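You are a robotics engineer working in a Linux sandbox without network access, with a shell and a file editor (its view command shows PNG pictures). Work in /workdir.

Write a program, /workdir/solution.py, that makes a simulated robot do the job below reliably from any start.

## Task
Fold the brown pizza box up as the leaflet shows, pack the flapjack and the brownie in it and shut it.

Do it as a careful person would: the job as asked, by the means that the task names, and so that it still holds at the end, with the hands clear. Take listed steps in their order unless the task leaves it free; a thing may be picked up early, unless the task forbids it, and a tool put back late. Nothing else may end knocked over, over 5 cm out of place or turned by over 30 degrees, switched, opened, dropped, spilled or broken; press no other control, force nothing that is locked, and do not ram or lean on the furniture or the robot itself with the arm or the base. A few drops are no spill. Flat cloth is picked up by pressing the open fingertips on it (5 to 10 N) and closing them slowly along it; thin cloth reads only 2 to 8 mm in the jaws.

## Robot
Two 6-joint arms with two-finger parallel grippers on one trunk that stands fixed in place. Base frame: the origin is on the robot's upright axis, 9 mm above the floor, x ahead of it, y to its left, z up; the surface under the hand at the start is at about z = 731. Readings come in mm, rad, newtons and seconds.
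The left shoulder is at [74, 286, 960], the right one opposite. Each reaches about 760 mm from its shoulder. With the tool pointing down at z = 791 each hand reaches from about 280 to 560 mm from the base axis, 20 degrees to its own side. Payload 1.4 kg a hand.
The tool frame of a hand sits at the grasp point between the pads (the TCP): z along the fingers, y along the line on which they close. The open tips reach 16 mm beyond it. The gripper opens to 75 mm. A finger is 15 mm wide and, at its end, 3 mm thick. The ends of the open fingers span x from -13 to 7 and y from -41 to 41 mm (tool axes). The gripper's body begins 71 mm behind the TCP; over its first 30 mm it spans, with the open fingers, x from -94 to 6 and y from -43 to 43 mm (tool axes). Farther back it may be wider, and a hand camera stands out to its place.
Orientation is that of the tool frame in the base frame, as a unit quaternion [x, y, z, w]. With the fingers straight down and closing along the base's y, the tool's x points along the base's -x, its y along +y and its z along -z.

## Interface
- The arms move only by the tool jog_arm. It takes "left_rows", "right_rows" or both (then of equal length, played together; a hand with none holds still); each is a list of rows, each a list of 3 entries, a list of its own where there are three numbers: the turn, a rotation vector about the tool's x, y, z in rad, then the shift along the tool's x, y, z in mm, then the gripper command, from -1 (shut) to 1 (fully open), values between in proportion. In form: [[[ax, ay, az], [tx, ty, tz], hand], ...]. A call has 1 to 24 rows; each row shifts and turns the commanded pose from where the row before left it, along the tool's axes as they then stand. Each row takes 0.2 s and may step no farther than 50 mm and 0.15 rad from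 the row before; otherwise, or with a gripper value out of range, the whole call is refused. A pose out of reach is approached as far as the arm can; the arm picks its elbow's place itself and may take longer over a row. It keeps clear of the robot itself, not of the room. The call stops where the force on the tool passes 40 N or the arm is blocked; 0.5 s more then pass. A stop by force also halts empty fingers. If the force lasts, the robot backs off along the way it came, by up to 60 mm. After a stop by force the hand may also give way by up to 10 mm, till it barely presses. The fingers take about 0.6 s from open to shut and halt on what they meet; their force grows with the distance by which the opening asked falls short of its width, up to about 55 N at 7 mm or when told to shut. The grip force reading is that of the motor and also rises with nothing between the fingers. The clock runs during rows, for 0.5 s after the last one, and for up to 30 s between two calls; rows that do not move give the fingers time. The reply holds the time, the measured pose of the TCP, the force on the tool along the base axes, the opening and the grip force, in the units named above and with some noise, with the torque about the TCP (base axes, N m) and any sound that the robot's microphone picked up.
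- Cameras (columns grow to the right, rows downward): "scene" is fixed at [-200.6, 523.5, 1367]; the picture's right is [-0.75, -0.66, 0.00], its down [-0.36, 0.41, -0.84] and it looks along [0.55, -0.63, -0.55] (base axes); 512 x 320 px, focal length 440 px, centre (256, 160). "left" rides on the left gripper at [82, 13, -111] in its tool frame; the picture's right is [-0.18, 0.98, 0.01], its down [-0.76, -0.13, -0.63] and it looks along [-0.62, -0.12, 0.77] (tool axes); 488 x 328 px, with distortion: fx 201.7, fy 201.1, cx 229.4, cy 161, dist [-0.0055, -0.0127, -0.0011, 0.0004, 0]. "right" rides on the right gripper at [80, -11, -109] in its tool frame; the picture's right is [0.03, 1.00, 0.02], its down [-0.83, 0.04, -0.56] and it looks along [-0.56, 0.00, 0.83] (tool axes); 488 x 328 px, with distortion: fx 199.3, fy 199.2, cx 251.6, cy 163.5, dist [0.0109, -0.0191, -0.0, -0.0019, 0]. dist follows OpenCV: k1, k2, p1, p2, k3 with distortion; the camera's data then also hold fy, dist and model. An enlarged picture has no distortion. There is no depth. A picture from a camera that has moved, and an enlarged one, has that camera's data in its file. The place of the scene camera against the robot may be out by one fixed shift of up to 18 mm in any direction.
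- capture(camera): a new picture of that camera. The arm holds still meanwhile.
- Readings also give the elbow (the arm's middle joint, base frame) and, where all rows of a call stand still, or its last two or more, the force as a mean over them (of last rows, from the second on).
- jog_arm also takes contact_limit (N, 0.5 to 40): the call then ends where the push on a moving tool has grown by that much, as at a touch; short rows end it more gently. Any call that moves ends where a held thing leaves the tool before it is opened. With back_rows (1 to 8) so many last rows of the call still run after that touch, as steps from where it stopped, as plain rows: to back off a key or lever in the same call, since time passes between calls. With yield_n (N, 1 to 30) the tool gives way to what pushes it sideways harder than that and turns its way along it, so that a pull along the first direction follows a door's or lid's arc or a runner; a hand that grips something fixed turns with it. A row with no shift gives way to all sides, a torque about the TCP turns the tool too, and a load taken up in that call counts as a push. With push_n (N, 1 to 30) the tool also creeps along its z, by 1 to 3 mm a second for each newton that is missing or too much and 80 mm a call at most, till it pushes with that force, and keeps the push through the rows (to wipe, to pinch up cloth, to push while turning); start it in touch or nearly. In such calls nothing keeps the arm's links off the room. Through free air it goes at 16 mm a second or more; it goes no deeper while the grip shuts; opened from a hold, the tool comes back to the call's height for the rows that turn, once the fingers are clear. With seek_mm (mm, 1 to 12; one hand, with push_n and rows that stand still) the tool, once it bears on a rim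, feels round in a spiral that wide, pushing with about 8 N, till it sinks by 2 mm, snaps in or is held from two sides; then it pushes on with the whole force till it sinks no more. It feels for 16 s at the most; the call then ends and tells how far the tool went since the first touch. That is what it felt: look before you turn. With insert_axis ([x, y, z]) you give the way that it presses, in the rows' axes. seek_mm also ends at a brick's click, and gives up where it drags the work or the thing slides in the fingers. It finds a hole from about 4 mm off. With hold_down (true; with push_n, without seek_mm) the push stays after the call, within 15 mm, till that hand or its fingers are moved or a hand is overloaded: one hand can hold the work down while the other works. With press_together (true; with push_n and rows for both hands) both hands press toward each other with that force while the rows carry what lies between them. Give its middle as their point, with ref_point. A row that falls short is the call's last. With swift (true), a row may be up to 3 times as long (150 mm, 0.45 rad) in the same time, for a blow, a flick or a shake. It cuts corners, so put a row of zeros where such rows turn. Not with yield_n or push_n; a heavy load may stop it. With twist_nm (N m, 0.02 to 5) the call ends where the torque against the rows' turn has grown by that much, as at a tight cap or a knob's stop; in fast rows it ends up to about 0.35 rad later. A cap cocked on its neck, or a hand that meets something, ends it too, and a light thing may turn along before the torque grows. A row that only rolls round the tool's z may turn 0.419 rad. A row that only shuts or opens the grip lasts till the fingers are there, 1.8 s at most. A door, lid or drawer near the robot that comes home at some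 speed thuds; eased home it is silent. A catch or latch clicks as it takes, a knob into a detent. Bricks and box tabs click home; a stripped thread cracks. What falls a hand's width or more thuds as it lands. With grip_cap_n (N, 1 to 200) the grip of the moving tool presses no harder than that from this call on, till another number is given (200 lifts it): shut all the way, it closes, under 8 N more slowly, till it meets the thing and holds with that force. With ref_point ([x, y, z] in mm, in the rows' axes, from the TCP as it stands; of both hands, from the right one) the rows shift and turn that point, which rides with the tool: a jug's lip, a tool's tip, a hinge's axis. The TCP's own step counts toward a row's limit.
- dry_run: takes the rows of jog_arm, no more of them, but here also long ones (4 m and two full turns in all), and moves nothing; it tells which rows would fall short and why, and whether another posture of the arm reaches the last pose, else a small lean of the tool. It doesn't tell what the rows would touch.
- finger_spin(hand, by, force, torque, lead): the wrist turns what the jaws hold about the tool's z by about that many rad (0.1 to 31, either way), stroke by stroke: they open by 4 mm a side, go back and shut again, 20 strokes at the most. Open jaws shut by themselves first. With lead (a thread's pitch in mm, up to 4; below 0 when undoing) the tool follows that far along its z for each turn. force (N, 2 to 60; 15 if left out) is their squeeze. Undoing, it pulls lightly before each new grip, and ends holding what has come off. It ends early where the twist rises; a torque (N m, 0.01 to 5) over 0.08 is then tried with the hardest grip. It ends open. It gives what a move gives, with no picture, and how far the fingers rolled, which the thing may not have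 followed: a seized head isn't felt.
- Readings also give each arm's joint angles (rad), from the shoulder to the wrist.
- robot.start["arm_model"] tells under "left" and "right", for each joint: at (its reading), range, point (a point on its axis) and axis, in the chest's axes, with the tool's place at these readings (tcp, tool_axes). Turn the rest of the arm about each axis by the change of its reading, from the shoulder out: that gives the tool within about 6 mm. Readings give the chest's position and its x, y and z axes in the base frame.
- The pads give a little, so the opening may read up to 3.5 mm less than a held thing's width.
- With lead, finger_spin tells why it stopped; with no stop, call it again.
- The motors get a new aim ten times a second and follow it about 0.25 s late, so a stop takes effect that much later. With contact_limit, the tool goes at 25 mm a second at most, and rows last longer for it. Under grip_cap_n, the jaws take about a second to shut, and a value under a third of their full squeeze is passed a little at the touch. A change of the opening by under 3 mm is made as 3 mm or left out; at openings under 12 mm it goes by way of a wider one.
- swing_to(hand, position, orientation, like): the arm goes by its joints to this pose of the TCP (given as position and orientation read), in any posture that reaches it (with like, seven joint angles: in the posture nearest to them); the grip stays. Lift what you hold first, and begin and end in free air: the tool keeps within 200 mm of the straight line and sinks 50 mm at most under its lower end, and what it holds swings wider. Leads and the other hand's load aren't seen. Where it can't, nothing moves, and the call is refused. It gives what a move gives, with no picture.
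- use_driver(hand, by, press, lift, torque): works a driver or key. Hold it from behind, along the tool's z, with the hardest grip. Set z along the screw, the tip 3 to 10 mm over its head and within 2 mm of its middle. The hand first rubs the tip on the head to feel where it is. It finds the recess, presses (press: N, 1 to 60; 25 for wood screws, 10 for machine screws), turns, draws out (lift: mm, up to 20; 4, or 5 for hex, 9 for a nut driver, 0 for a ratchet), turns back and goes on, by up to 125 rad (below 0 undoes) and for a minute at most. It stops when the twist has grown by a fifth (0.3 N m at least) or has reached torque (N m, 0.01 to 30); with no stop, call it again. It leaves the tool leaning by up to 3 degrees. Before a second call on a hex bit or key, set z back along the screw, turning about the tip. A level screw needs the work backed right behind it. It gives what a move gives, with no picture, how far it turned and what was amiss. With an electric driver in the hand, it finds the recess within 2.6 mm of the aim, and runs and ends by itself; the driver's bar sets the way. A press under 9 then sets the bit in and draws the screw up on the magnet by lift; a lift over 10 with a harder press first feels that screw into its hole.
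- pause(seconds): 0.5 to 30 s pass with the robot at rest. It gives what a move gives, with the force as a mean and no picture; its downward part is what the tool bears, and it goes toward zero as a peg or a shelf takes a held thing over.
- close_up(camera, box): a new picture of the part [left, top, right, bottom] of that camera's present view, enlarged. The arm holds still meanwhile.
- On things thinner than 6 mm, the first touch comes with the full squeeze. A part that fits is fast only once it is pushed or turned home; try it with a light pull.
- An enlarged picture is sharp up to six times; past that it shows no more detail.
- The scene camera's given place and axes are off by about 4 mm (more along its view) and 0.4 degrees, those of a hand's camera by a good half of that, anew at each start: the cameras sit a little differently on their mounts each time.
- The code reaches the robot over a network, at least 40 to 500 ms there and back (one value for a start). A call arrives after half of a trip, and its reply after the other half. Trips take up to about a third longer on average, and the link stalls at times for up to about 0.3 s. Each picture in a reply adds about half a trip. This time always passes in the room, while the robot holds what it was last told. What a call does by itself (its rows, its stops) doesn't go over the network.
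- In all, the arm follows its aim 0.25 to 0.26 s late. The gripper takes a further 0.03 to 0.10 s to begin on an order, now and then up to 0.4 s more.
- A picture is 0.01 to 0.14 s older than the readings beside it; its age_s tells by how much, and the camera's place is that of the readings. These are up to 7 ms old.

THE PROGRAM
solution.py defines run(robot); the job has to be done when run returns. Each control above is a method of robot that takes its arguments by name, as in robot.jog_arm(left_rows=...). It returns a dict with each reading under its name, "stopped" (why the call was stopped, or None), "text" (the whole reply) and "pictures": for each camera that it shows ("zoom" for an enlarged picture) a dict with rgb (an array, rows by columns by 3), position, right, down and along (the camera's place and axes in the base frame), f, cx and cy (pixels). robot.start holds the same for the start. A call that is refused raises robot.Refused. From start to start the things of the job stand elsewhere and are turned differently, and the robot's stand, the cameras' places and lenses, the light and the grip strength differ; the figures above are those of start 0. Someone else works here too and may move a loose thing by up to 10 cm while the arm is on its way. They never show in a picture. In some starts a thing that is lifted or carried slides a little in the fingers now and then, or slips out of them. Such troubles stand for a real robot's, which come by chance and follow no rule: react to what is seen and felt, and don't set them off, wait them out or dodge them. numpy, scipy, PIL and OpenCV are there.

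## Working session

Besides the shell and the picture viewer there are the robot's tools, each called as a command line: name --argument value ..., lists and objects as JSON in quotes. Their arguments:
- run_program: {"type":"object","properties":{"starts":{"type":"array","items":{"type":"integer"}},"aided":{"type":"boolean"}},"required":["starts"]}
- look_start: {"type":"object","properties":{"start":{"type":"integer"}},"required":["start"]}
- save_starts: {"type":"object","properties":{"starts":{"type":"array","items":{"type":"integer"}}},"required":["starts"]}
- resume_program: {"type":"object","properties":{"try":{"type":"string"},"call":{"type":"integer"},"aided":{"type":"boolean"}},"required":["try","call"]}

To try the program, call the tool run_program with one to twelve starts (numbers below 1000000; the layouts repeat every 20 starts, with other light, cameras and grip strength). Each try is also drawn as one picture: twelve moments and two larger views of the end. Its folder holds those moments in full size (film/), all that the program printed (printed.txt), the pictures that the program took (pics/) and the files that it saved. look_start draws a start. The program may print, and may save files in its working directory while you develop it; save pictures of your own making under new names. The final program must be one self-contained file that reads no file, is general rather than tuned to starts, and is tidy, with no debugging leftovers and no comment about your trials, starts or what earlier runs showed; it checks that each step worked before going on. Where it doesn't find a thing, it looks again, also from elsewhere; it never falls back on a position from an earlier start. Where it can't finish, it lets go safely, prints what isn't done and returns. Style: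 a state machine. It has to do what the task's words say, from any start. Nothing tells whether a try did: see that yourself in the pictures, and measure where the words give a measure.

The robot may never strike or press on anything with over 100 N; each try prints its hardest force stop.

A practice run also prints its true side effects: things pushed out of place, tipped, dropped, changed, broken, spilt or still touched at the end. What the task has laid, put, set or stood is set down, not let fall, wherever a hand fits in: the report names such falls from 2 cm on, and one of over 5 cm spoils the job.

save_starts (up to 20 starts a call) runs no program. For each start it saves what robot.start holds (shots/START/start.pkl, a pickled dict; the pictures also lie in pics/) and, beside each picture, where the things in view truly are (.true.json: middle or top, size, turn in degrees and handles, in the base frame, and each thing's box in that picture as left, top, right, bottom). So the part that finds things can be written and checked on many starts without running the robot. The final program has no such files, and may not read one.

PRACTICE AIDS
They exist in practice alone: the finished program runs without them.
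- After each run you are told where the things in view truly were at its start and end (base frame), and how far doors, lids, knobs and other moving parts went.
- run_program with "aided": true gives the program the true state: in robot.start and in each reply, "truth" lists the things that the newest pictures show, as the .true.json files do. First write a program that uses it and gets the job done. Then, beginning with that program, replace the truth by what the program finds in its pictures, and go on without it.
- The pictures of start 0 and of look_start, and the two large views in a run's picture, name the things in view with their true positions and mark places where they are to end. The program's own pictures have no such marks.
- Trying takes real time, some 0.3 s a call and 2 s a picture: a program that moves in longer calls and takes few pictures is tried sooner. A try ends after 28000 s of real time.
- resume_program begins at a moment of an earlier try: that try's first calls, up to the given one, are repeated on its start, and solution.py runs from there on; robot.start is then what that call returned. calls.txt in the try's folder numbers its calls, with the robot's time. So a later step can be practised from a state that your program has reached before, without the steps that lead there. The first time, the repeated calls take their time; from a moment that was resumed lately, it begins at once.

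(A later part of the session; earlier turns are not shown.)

```bash
cd /workdir && ls dev runs && wc -l dev/*.py
```

```text
dev:
a1.py
a2.py
a3.py
a4.py
a5.py
a6.py
arm.py
box.py
clear.py
dbg.py
e1.py
e2.py
e3.py
kin.py
lib0.py
rig.py
see.py
truth.py
viz.py

runs:
002_start6
004_start12
005_start12
005_start13
006_start6
006_start9
007_start6
008_start6
009_start9
010_start6
   17 dev/a1.py
   24 dev/a2.py
   30 dev/a3.py
   17 dev/a4.py
   20 dev/a5.py
   15 dev/a6.py
  130 dev/arm.py
   73 dev/box.py
   55 dev/clear.py
   66 dev/dbg.py
   21 dev/e1.py
   31 dev/e2.py
   23 dev/e3.py
  107 dev/kin.py
   41 dev/lib0.py
  161 dev/rig.py
  180 dev/see.py
   20 dev/truth.py
   14 dev/viz.py
 1045 total
```

```bash
cd /workdir/dev && cat kin.py box.py clear.py
```

```text
import numpy as np
import cv2
from scipy.spatial.transform import Rotation

JOINTS = [0, 1, 3, 4, 5, 6]


def turn(vector):
    """Rotation matrix of a rotation vector."""
    return cv2.Rodrigues(np.asarray(vector, float))[0]


def turn_vector(matrix):
    return Rotation.from_matrix(matrix).as_rotvec()


def frame(rotation=np.eye(3), origin=(0, 0, 0)):
    T = np.eye(4)
    T[:3, :3], T[:3, 3] = rotation, origin
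    return T


def about(point, axis, angle):
    """Rigid turn about a line."""
    R = turn(np.asarray(axis) * angle)
    return frame(R, point - R @ point)


def inverse(T):
    return frame(T[:3, :3].T, -T[:3, :3].T @ T[:3, 3])


def apply(T, points):
    return np.asarray(points, float) @ T[:3, :3].T + T[:3, 3]


def unit(vector):
    vector = np.asarray(vector, float)
    return vector / np.linalg.norm(vector, axis=-1, keepdims=True)


def blend(A, B, share):
    """The pose that lies a share of the way from A to B."""
    return frame(A[:3, :3] @ turn(share * turn_vector(A[:3, :3].T @ B[:3, :3])),
                 A[:3, 3] + share * (B[:3, 3] - A[:3, 3]))


class Chain:
    """Kinematics of one arm: a yaw joint, three parallel pitch joints, a side tilt and a roll."""

    def __init__(self, model, chest):
        points = np.array(model["point"])[JOINTS] + chest
        axes = unit(np.array(model["axis"])[JOINTS])
        tool = frame(np.array(model["tool_axes"]).T, np.array(model["tcp"]) + chest)
        for j, angle in enumerate(np.array(model["at"])[JOINTS]):
            back = about(points[j], axes[j], -angle)
            points[j + 1:] = apply(back, points[j + 1:])
            axes[j + 1:] = axes[j + 1:] @ back[:3, :3].T
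            tool = back @ tool
        self.points, self.axes = points, np.round(axes)
        self.tool = frame(np.round(tool[:3, :3]), tool[:3, 3])
        self.limits = np.array(model["range"])[JOINTS]
        wrist = np.array([points[3, 0], points[3, 1], points[4, 2]])
        self.wrist = apply(inverse(self.tool), wrist)

    def links(self, q):
        """The rigid motion of each link away from the zero posture."""
        T, moved = np.eye(4), []
        for point, axis, angle in zip(self.points, self.axes, q):
            T = T @ about(point, axis, angle)
            moved.append(T)
        return moved

    def pose(self, q):
        return self.links(q)[-1] @ self.tool

    def jacobian(self, q, point=(0, 0, 0)):
        """Motion (mm, rad; base axes) of a point of the tool for each joint's turn."""
        moved = self.links(q)
        tip = apply(moved[-1] @ self.tool, point)
        axes = np.array([T[:3, :3] @ a for T, a in zip(moved, self.axes)])
        points = np.array([apply(T, p) for T, p in zip(moved, self.points)])
        return np.vstack([np.cross(axes, tip - points).T, axes.T])

    def solve(self, T):
        """Joint angles for a tool pose, elbow up; they may lie outside the joints' ranges."""
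        P, R = self.points, T[:3, :3]
        w = apply(T, self.wrist) - [P[0, 0], P[0, 1], P[1, 2]]
        yaw = np.arctan2(w[1], w[0])
        local = turn([0, 0, -yaw]) @ R
        z = local[:, 2]
        pitch = np.arctan2(z[0], z[2]) % (2 * np.pi)
        tilt = np.arccos(np.clip(z[1] * self.tool[1, 2], -1, 1))
        rest = (turn([0, pitch, 0]) @ turn(self.axes[4] * tilt)).T @ local @ self.tool[:3, :3].T
        roll = np.arctan2(rest[0, 2], rest[0, 0]) * self.axes[5, 1]
        last = P[4, 2] - P[3, 2]
        out = np.hypot(w[0], w[1]) - (P[1, 0] - P[0, 0]) - last * np.sin(pitch)
        up = w[2] - last * np.cos(pitch)
        upper, fore = P[2, 2] - P[1, 2], np.linalg.norm(P[3] - P[2])
        bend = np.arccos(np.clip((out ** 2 + up ** 2 - upper ** 2 - fore ** 2) / (2 * upper * fore), -1, 1))
        shoulder = np.arctan2(out, up) - np.arctan2(fore * np.sin(bend), upper + fore * np.cos(bend))
        elbow = bend - np.arctan2(P[3, 0] - P[2, 0], P[3, 2] - P[2, 2])
        return np.array([yaw * self.axes[0, 2], shoulder, elbow, pitch - shoulder - elbow, tilt, roll])

    def margin(self, q):
        """Angle left to the nearest joint end or to the stretched elbow."""
        return min((q - self.limits[:, 0]).min(), (self.limits[:, 1] - q).min(), q[2] - 0.5)
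from kin import *  #DEV

# The blank, in mm, lying flat: u runs across it, v toward its front, from the middle of its floor.
CARD = 3.0
SIDE_U, SIDE_END = 86.5, 134.5
FLOOR_V, EAR_V = 91.5, 88.3
TOP_V, INNER_V, INNER_END = 139.5, 146.5, 192.0
LID_V, FLAP_V, FLAP_END = -139.7, -313.0, -352.6
WING_U, WING_END = 82.4, 121.9


def across(*corners):
    """Outline that is symmetric across the blank, from its corners on the +u side."""
    return list(corners) + [(-u, v) for u, v in reversed(corners)]


def blank_panels():
    """name: (parent, point on the crease, direction from the crease into the panel, outline)."""
    panels = {
        "floor": (None, None, None, across((SIDE_U, -FLOOR_V), (SIDE_U, FLOOR_V))),
        "front": ("floor", (0, FLOOR_V), (0, 1), across((SIDE_U, FLOOR_V), (87.8, 97), (87.8, TOP_V))),
        "top": ("front", (0, TOP_V), (0, 1), across((83.5, TOP_V), (83.5, INNER_V))),
        "inner": ("top", (0, INNER_V), (0, 1), across(
            (83.5, INNER_V), (80, INNER_END), (64.5, INNER_END), (63.5, 195), (31.5, 195), (30.5, INNER_END))),
        "back": ("floor", (0, -FLOOR_V), (0, -1), across((SIDE_U, -FLOOR_V), (SIDE_U, LID_V))),
        "lid": ("back", (0, LID_V), (0, -1), across((WING_U, LID_V), (WING_U, FLAP_V))),
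        "flap": ("lid", (0, FLAP_V), (0, -1), across((77, FLAP_V), (65.5, FLAP_END))),
    }
    for tag, s in (("+", 1), ("-", -1)):
        def mirrored(*corners):
            return [(s * u, v) for u, v in corners]
        panels["side" + tag] = ("floor", (s * SIDE_U, 0), (s, 0), mirrored(
            (SIDE_U, -EAR_V), (SIDE_END, -EAR_V), (SIDE_END, EAR_V), (SIDE_U, EAR_V)))
        panels["front ear" + tag] = ("side" + tag, (s * 111, EAR_V), (0, 1), mirrored(
            (90, EAR_V), (90, 147.5), (122.5, 147.5), (132.6, 128), (132.6, EAR_V)))
        panels["back ear" + tag] = ("side" + tag, (s * 111, -EAR_V), (0, -1), mirrored(
            (90, -EAR_V), (90, -143.3), (122.5, -143.3), (132.6, -124), (132.6, -EAR_V)))
        panels["wing" + tag] = ("lid", (s * WING_U, -240), (s, 0), mirrored(
            (WING_U, -146.5), (90.5, -148), (100, -154.5), (108, -165), (WING_END, -190), (WING_END, -291),
            (WING_U, -306)))
    return panels


PANELS = blank_panels()
CREASES = [name for name in PANELS if name != "floor"]


def panel_frames(angles):
    """Where each panel of the flat blank goes when the creases stand at these angles (degrees)."""
    frames = {"floor": np.eye(4)}
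    for name in CREASES:
        parent, point, (du, dv), _ = PANELS[name]
        hinge = about(np.array([*point, CARD / 2]), (dv, -du, 0), np.radians(angles.get(name, 0.0)))
        frames[name] = frames[parent] @ hinge
    return frames


def camera_frame(picture):
    axes = np.array([picture["right"], picture["down"], picture["along"]]).T
    return frame(Rotation.from_matrix(axes).as_matrix(), picture["position"])


def to_pixels(picture, points):
    """Pixel columns and rows of points that are given in the camera's own axes."""
    xy = points[..., :2] / np.maximum(points[..., 2:], 1.0)
    if picture.get("dist") is not None:
        k1, k2, p1, p2, k3 = picture["dist"]
        x, y = xy[..., 0], xy[..., 1]
        r2 = np.minimum(x * x + y * y, 2.6)
        gain = 1 + r2 * (k1 + r2 * (k2 + r2 * k3))
        xy = np.stack([x * gain + 2 * p1 * x * y + p2 * (r2 + 2 * x * x),
                       y * gain + p1 * (r2 + 2 * y * y) + 2 * p2 * x * y], -1)
    return xy * [picture["f"], picture.get("fy", picture["f"])] + [picture["cx"] - 0.5, picture["cy"] - 0.5]
from box import *  #DEV


def beads(a, b, radius_a, radius_b=None):
    """Spheres (x, y, z, radius) in a row from a to b."""
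    radius_b = radius_a if radius_b is None else radius_b
    count = int(np.linalg.norm(np.subtract(b, a)) / (0.5 * (radius_a + radius_b) + 3)) + 2
    return np.linspace([*a, radius_a], [*b, radius_b], count)


FINGER = np.vstack([
    beads((4.5, 1.3, 14.7), (3, 3, -14), 1.3, 3), beads((-4.5, 1.3, 14.7), (-48, 4, -30), 1.3, 4),
    beads((-48, 4, -30), (-88, 6, -54), 4, 6), beads((3, 3, -14), (3, 3, -56), 3), beads((3, 3.5, -14), (2, 20, -56), 3, 4),
    beads((-12, 3.3, -8), (-25, 12, -50), 3.3, 12), beads((0, 18, -62), (-88, 10, -62), 7)])
PALM = np.vstack([beads((x, -33, -80), (x, 33, -80), 14) for x in (-7, -32, -57, -82)]
                 + [beads((-44, 0, -110), (-44, 0, -175), 31)])


def arm_spheres(arm, q, opening):
    """The fingers, and the rest of the hand and arm, as spheres at these joint readings."""
    T, chain = arm.corrected(q), arm.chain
    lens = arm.lens[:3, 3] - 11 * arm.lens[:3, 2]
    finger = FINGER + [0, opening / 2, 0, 0]
    hand = np.vstack([finger, finger * [1, -1, 1, 1], PALM, beads((-15, 0, lens[2]), lens, 6), [[*lens, 17]]])
    hand[:, :3] = apply(T, hand[:, :3])
    moved = chain.links(q)
    elbow, wrist, motor = (apply(moved[j], chain.points[j]) + arm.errors[3:6] for j in (2, 3, 4))
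    motor += moved[4][:3, :3] @ [-20, 0, 0]
    return np.vstack([hand, beads(elbow, wrist, 42), [[*motor, 38]]])


def panel_gaps(spheres, frames):
    """For each panel, the distance from it of each sphere (box axes)."""
    gaps = {}
    for name, T in frames.items():
        local = apply(inverse(T), spheres[:, :3])
        normals, offsets = HULLS[name]
        beside = np.maximum((local[:, :2] @ normals.T + offsets).max(1), 0)
        gaps[name] = np.hypot(beside, np.maximum(np.abs(local[:, 2] - CARD / 2) - CARD / 2, 0)) - spheres[:, 3]
    return gaps


def sphere_gap(some, others):
    return (cdist(some[:, :3], others[:, :3]) - some[:, 3:] - others[:, 3]).min()


def trunk_gap(spheres):
    """Distance from the shelf that the arms stand on."""
    out = np.maximum(np.abs(spheres[:, :3] - [0, 0, 899]) - [125, 400, 20], 0)
    return (np.linalg.norm(out, axis=1) - spheres[:, 3]).min()


from scipy.spatial import ConvexHull
from scipy.spatial.distance import cdist
HULLS = {name: (lambda e: (e[:, :2], e[:, 2]))(ConvexHull(panel[3]).equations) for name, panel in PANELS.items()}
```

```bash
cd /workdir/dev && cat arm.py rig.py
```

```text
from box import *  #DEV

FULL_OPEN = 75.0
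DRAG = np.array([8, 22, 16, 13, 16, 15]) * 1e-3         # rad by which friction lets each joint trail
STIFFNESS = np.array([80, 80, 80, 10, 10, 10]) * 1e3    # N mm / rad
TIP = np.array([0.0, 0.0, 16.0])

# An arm's unknown errors: foot turn and shift, joint zeros, sag under weight, play, hand turn and shift.
ERROR_MEAN = np.r_[0, -0.02, 0, 0, 0, 0, [0] * 6, 0.008, 0, 0.008, 0.015, 0.003, [0.001] * 5, [0] * 6]
ERROR_SPREAD = np.r_[[0.008] * 3, [12] * 3, 0.015, 0.02, 0.02, 0.05, 0.03, 0.07, 0.015, 0.015, 0.015, 0.02,
                     [0.001] * 6, [0.005] * 3, [1.5] * 3]


class Trouble(Exception):
    """A step did not work."""


class Way:
    """A waypoint: true hand pose, opening, force to press with, and mm per row on the way there."""

    def __init__(self, pose, opening=None, push=(0, 0, 0), step=20.0):
        self.pose, self.opening, self.push, self.step = pose, opening, np.array(push, float), step


class Arm:
    """One arm: what it was told, what it reads, and where its hand truly is."""

    def __init__(self, side, start):
        self.side = side
        self.chain = Chain(start["arm_model"][side], np.array(start["chest position"]))
        self.errors = ERROR_MEAN.copy()
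        self.aim = np.array(start["arm_model"][side]["at"])[JOINTS]
        self.opening, self.push, self.lead = FULL_OPEN, np.zeros(3), np.zeros(6)
        self.read(start)
        self.wanted = self.q.copy()
        self.mount = inverse(self.chain.pose(self.aim)) @ camera_frame(start["pictures"][side])
        self.lens = self.mount.copy()

    def read(self, reply):
        q = np.array(reply[self.side + "_joint angles"])[JOINTS]
        J = self.chain.jacobian(q)[:3]
        miss = np.array(reply[self.side + "_position"]) - self.chain.pose(q)[:3, 3]
        self.q = q + J.T @ np.linalg.solve(J @ J.T + 4e4 * np.eye(3), miss)
        self.width = reply[self.side + "_gripper_width"]
        self.force = np.array(reply.get(self.side + "_mean force", reply[self.side + "_wrist_force"]))

    def strain(self):
        """To which side of its play each joint is drawn, from -1 to 1."""
        return np.clip((self.aim - self.q) / DRAG, -1, 1)

    def corrected(self, q, strain=0.0, slopes=False):
        """True hand pose at these joint readings; with slopes, also its change (hand axes) with each error."""
        e, chain = self.errors, self.chain
        lever = -chain.jacobian(q, (-44, 0, -90))[2] / [1, 400, 300, 100, 100, 1]
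        bends = np.hstack([np.eye(6), np.diag(lever)[:, 1:5], -np.eye(6) * strain])
        true = q + bends @ e[6:22]
        R = turn(e[:3])
        T = frame(R, e[3:6] + chain.points[1] - R @ chain.points[1]) @ chain.pose(true) @ frame(turn(e[22:25]), e[25:])
        if not slopes:
            return T
        J = chain.jacobian(true)
        back = T[:3, :3].T
        foot = np.block([[back, np.zeros((3, 3))], [back @ np.cross(np.eye(3), T[:3, 3] - chain.points[1]).T, back]])
        return T, np.hstack([foot, np.vstack([back @ R @ J[3:], back @ R @ J[:3]]) @ bends, np.eye(6)])

    def pose(self):
        return self.corrected(self.q, self.strain())

    def goal(self):
        """The pose that was last asked for."""
        return self.corrected(self.wanted)

    def joints_for(self, pose):
        read = pose
        for _ in range(3):
            q = self.chain.solve(read)
            read = self.chain.pose(q) @ inverse(self.corrected(q)) @ pose
        return self.chain.solve(read)

    def press_angles(self, q, push):
        return self.chain.jacobian(q, TIP)[:3].T @ push / STIFFNESS

    def lines(self, ways):
        """Steps (joints, opening, push) along straight lines through the waypoints."""
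        T, opening, push, steps = self.goal(), self.opening, self.push, []
        for way in ways:
            to_open = opening if way.opening is None else way.opening
            swing = np.linalg.norm(turn_vector(T[:3, :3].T @ way.pose[:3, :3]))
            length = max(np.linalg.norm(way.pose[:3, 3] - T[:3, 3]), 100 * swing, abs(to_open - opening) / 2,
                         2 * np.linalg.norm(way.push - push))
            count = max(1, int(np.ceil(max(length / way.step, swing / 0.09) - 1e-3)))
            for share in np.arange(1, count + 1) / count:
                steps.append((self.joints_for(blend(T, way.pose, share)), opening + share * (to_open - opening),
                              push + share * (way.push - push)))
            T, opening, push = way.pose, to_open, way.push
        return steps

    def sweep(self, q, opening=None):
        """Steps along a straight line of the joints, eased at both ends."""
        count = int(np.max(np.abs(q - self.wanted) / [0.06, 0.06, 0.06, 0.08, 0.08, 0.09])) + 2
        shares = (1 - np.cos(np.pi * np.arange(1, count + 1) / count)) / 2
        opening = self.opening if opening is None else opening
        return [(self.wanted + s * (q - self.wanted), opening, np.zeros(3)) for s in shares]

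    def rows(self, steps):
        """Rows for the steps; each joint is led by what its friction will take back."""
        rows = []
        for q, opening, push in steps:
            self.lead = np.clip(self.lead + 5 * (q - self.wanted), -0.9 * DRAG, 0.9 * DRAG)
            self.wanted, self.opening, self.push = q, opening, push
            rows += self.rows_to(q + self.lead + self.press_angles(q, push))
        return rows

    def trim_rows(self):
        """Rows that take up what each joint still lacks."""
        lack = self.wanted - self.q + self.errors[16:22] * self.strain()
        now = self.aim - self.q
        lead = np.sign(lack) * np.clip(now * np.sign(lack), 0.75 * DRAG, 1.8 * DRAG)
        self.lead = np.where(np.abs(lack) > 0.0012, lead, self.aim - self.wanted)
        return self.rows_to(self.wanted + self.lead)

    def rows_to(self, aim):
        aim = np.clip(aim, self.chain.limits[:, 0] + 0.015, self.chain.limits[:, 1] - 0.015)
        A, B = self.chain.pose(self.aim), self.chain.pose(aim)
        spin, shift = turn_vector(A[:3, :3].T @ B[:3, :3]), B[:3, 3] - A[:3, 3]
        count = int(max(np.linalg.norm(shift) / 48, np.linalg.norm(spin) / 0.145)) + 1
        self.aim = aim
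        grip = float(np.clip(2 * self.opening / FULL_OPEN - 1, -1, 1))
        return [[(spin / count).tolist(), (blend(A, B, i / count)[:3, :3].T @ shift / count).tolist(), grip]
                for i in range(count)]
from arm import *  #DEV
from see import *  #DEV


APEXES = np.array([[5.2, -38.6, 15.0], [5.2, 38.6, 15.0]])


def twist(T):
    return np.r_[turn_vector(T[:3, :3]), T[:3, 3]]


class Rig:
    """Both arms and what is known of the box; every look at the box also improves the arms' calibration."""

    def __init__(self, robot):
        self.robot = robot
        self.left, self.right = Arm("left", robot.start), Arm("right", robot.start)
        self.arms = (self.left, self.right)
        self.table = 740.0
        self.angles = dict.fromkeys(CREASES, 0.0)
        self.places, self.drifts, self.sights = [], [], []
        self.covariance = np.diag(np.tile(ERROR_SPREAD, 2) ** 2)

    # Motion

    def send(self, rows, rest=1, **options):
        count = max(map(len, rows.values())) + rest
        rows = {arm: r + arm.rows_to(arm.aim) * (count - len(r)) for arm, r in rows.items()}
        for first in range(0, count, 24):
            reply = self.robot.jog_arm(**{arm.side + "_rows": r[first:first + 24] for arm, r in rows.items()}, **options)
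            for arm in self.arms:
                arm.read(reply)
            if reply["stopped"] or "out of reach" in reply["text"]:
                raise Trouble("a move was cut short: %s" % (reply["stopped"] or reply["text"]))

    def play(self, steps, **options):
        for arm, its in steps.items():
            if min(arm.chain.margin(q) for q, _, _ in its) < 0.01:
                debug(min((q for q, _, _ in its), key=arm.chain.margin).round(2).tolist())  #DEV
                raise Trouble("the %s hand can't reach" % arm.side)
        self.send({arm: arm.rows(its) for arm, its in steps.items()}, **options)

    def go(self, arm, *ways, **options):
        self.play({arm: arm.lines(ways)}, **options)

    def trim(self, arm, within=0.8):
        """Nudges a hand in free air until it is where it was asked to be."""
        for _ in range(5):
            if np.linalg.norm(apply(arm.pose(), TIP) - apply(arm.goal(), TIP)) < within:
                break
            self.send({arm: arm.trim_rows()})

    # Estimation

    def box(self, epoch=-1):
        x, y, yaw = self.places[epoch]
        return frame(turn([0, 0, yaw]), [x, y, self.table])

    def box_moved(self, by_mm, by_rad, to=None):
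        """Notes that the box may now be so far from where it was, or from where it was taken to."""
        self.places.append(np.array(self.places[-1] if to is None else to, float))
        first = len(self.places) == 1
        spread = np.array([by_mm, by_mm, by_rad])
        self.drifts.append((self.places[-1] - (0 if first else self.places[-2]), spread))
        size = len(self.covariance)
        grow = np.vstack([np.eye(size), np.eye(size)[-3:] * (not first)])
        self.covariance = grow @ self.covariance @ grow.T
        self.covariance[-3:, -3:] += np.diag(spread ** 2)

    def predict(self, arm, q, strain, epoch):
        """Hand pose in the box's axes, and its change (hand axes) with every unknown."""
        T, slopes = arm.corrected(q, strain, slopes=True)
        B, count = self.box(epoch), len(ERROR_MEAN)
        H = np.zeros((6, len(self.covariance)))
        first = count * self.arms.index(arm)
        H[:, first:first + count] = slopes
        back, first = T[:3, :3].T, 2 * count + 3 * epoch
        H[3:, first:first + 2] = -back[:, :2]
        H[:, first + 2] = -np.r_[back[:, 2], back @ np.cross([0, 0, 1], T[:3, 3] - B[:3, 3])]
        return inverse(B) @ T, H

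    def adjust(self):
        """Fits the arms' errors and the box's places to all sights so far."""
        count, size = len(ERROR_MEAN), len(self.covariance)
        links = np.eye(size)
        links[2 * count + 3:, 2 * count:-3] -= np.eye(size - 2 * count - 3)
        mean = np.concatenate([ERROR_MEAN, ERROR_MEAN] + [d[0] for d in self.drifts])
        weight = np.concatenate([ERROR_SPREAD, ERROR_SPREAD] + [d[1] for d in self.drifts]) ** -2.0
        for sweep in range(4):
            x = np.concatenate([self.left.errors, self.right.errors] + self.places)
            normal, pull = links.T * weight @ links, links.T * weight @ (mean - links @ x)
            for arm, q, strain, epoch, seen, information in self.sights:
                T, H = self.predict(arm, q, strain, epoch)
                miss = twist(inverse(T) @ seen)
                trust = H.T @ information / (1 + (miss @ information @ miss / 20 if sweep > 1 else 0))
                normal, pull = normal + trust @ H, pull + trust @ miss
            self.covariance = np.linalg.inv(normal)
            x = x + self.covariance @ pull
            self.left.errors, self.right.errors = x[:count], x[count:2 * count]
            self.places = list(x[2 * count:].reshape(-1, 3))

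    def picture(self, arm):
        return prepare(self.robot.capture(camera=arm.side)["pictures"][arm.side])

    def look(self, arm, skip=(), picture=None):
        """Finds the box in the hand's camera, by all panels but the skipped ones. Gives how well it matched."""
        picture = picture or self.picture(arm)
        epoch = len(self.places) - 1
        T, H = self.predict(arm, arm.q, arm.strain(), epoch)
        jitter = np.diag([0.002] * 3 + [0.5] * 3) ** 2
        prior = 2 * H @ self.covariance @ H.T + 9 * jitter
        pieces = [p for p in visible_lines(self.angles, (T @ arm.lens)[:3, 3]) if p[0] not in skip]
        frames = panel_frames(self.angles)
        points = np.array([apply(frames[name], ends) for name, _, ends in pieces])

        def place(x):
            return apply(inverse(T @ frame(turn(x[:3]), x[3:]) @ arm.lens), points)

        x, covariance, match, seen = fit_lines(picture, pieces, place, prior)
        quality = match[seen].mean() if seen.sum() > 15 else 0.0
        debug("look", arm.side, seen.sum(), round(quality, 2), np.degrees(x[:3]), x[3:], overlay=(picture, place(x), match))  #DEV
        if quality > 0.3:
            gained = np.linalg.inv(covariance) - 0.9 * np.linalg.inv(prior)
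            x = np.linalg.solve(gained, np.linalg.solve(covariance, x))
            self.sights.append((arm, arm.q, arm.strain(), epoch, T @ frame(turn(x[:3]), x[3:]),
                                np.linalg.inv(np.linalg.inv(gained) + jitter)))
            self.adjust()
        return quality

    def zoom(self, arm, points, border):
        """Enlarged picture of the part of the hand camera's view that holds these points (hand axes)."""
        whole = self.robot.start["pictures"][arm.side]
        pixels = to_pixels(whole, apply(inverse(arm.lens), points))
        size = np.array(whole["rgb"].shape[1::-1])
        box = np.r_[np.clip(pixels.min(0) - border, 0, size - 40), np.clip(pixels.max(0) + border, 40, size)]
        picture = prepare(self.robot.close_up(camera=arm.side, box=box.astype(int).tolist())["pictures"]["zoom"])
        return picture

    def find_fingertips(self, arm, pictures):
        """Sets the camera's place on the hand by where enlarged pictures on different grounds show the open tips."""
        ys, zs = np.arange(-9, 9, 0.1), np.arange(9, -12, -0.1)
        rays = []
        for tip in APEXES:
            grid = apply(inverse(arm.mount), tip + np.stack(np.broadcast_arrays(0, ys[None], zs[:, None]), -1))
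            red = np.max([cv2.remap(p["rgb"][..., 0], to_pixels(p, grid).astype(np.float32), None, cv2.INTER_LINEAR)
                          for p in pictures], 0)
            low, high = np.percentile(red[-30:], 8), np.median(red[:60])
            labels, _ = ndimage.label(red < (low + high) / 2)
            finger = labels == labels[-1, red[-1].argmin()]
            top = finger.any(1).argmax()
            if high < 1.8 * low + 10 or not 5 < top < len(zs) - 30 or finger[top + 12].sum() > 50:
                return False
            rays.append(unit(tip + [0, ys[finger[top + 12]].mean(), zs[top]] - arm.mount[:3, 3]))
        square = [np.eye(3) - np.outer(ray, ray) for ray in rays]
        lens = np.linalg.solve(sum(square) + 0.02 * np.eye(3),
                               sum(A @ tip for A, tip in zip(square, APEXES)) + 0.02 * arm.mount[:3, 3])
        debug("lens", arm.side, lens - arm.mount[:3, 3])  #DEV
        if np.linalg.norm(lens - arm.mount[:3, 3]) > 9:
            return False
        arm.lens[:3, 3] = lens
        return True
```

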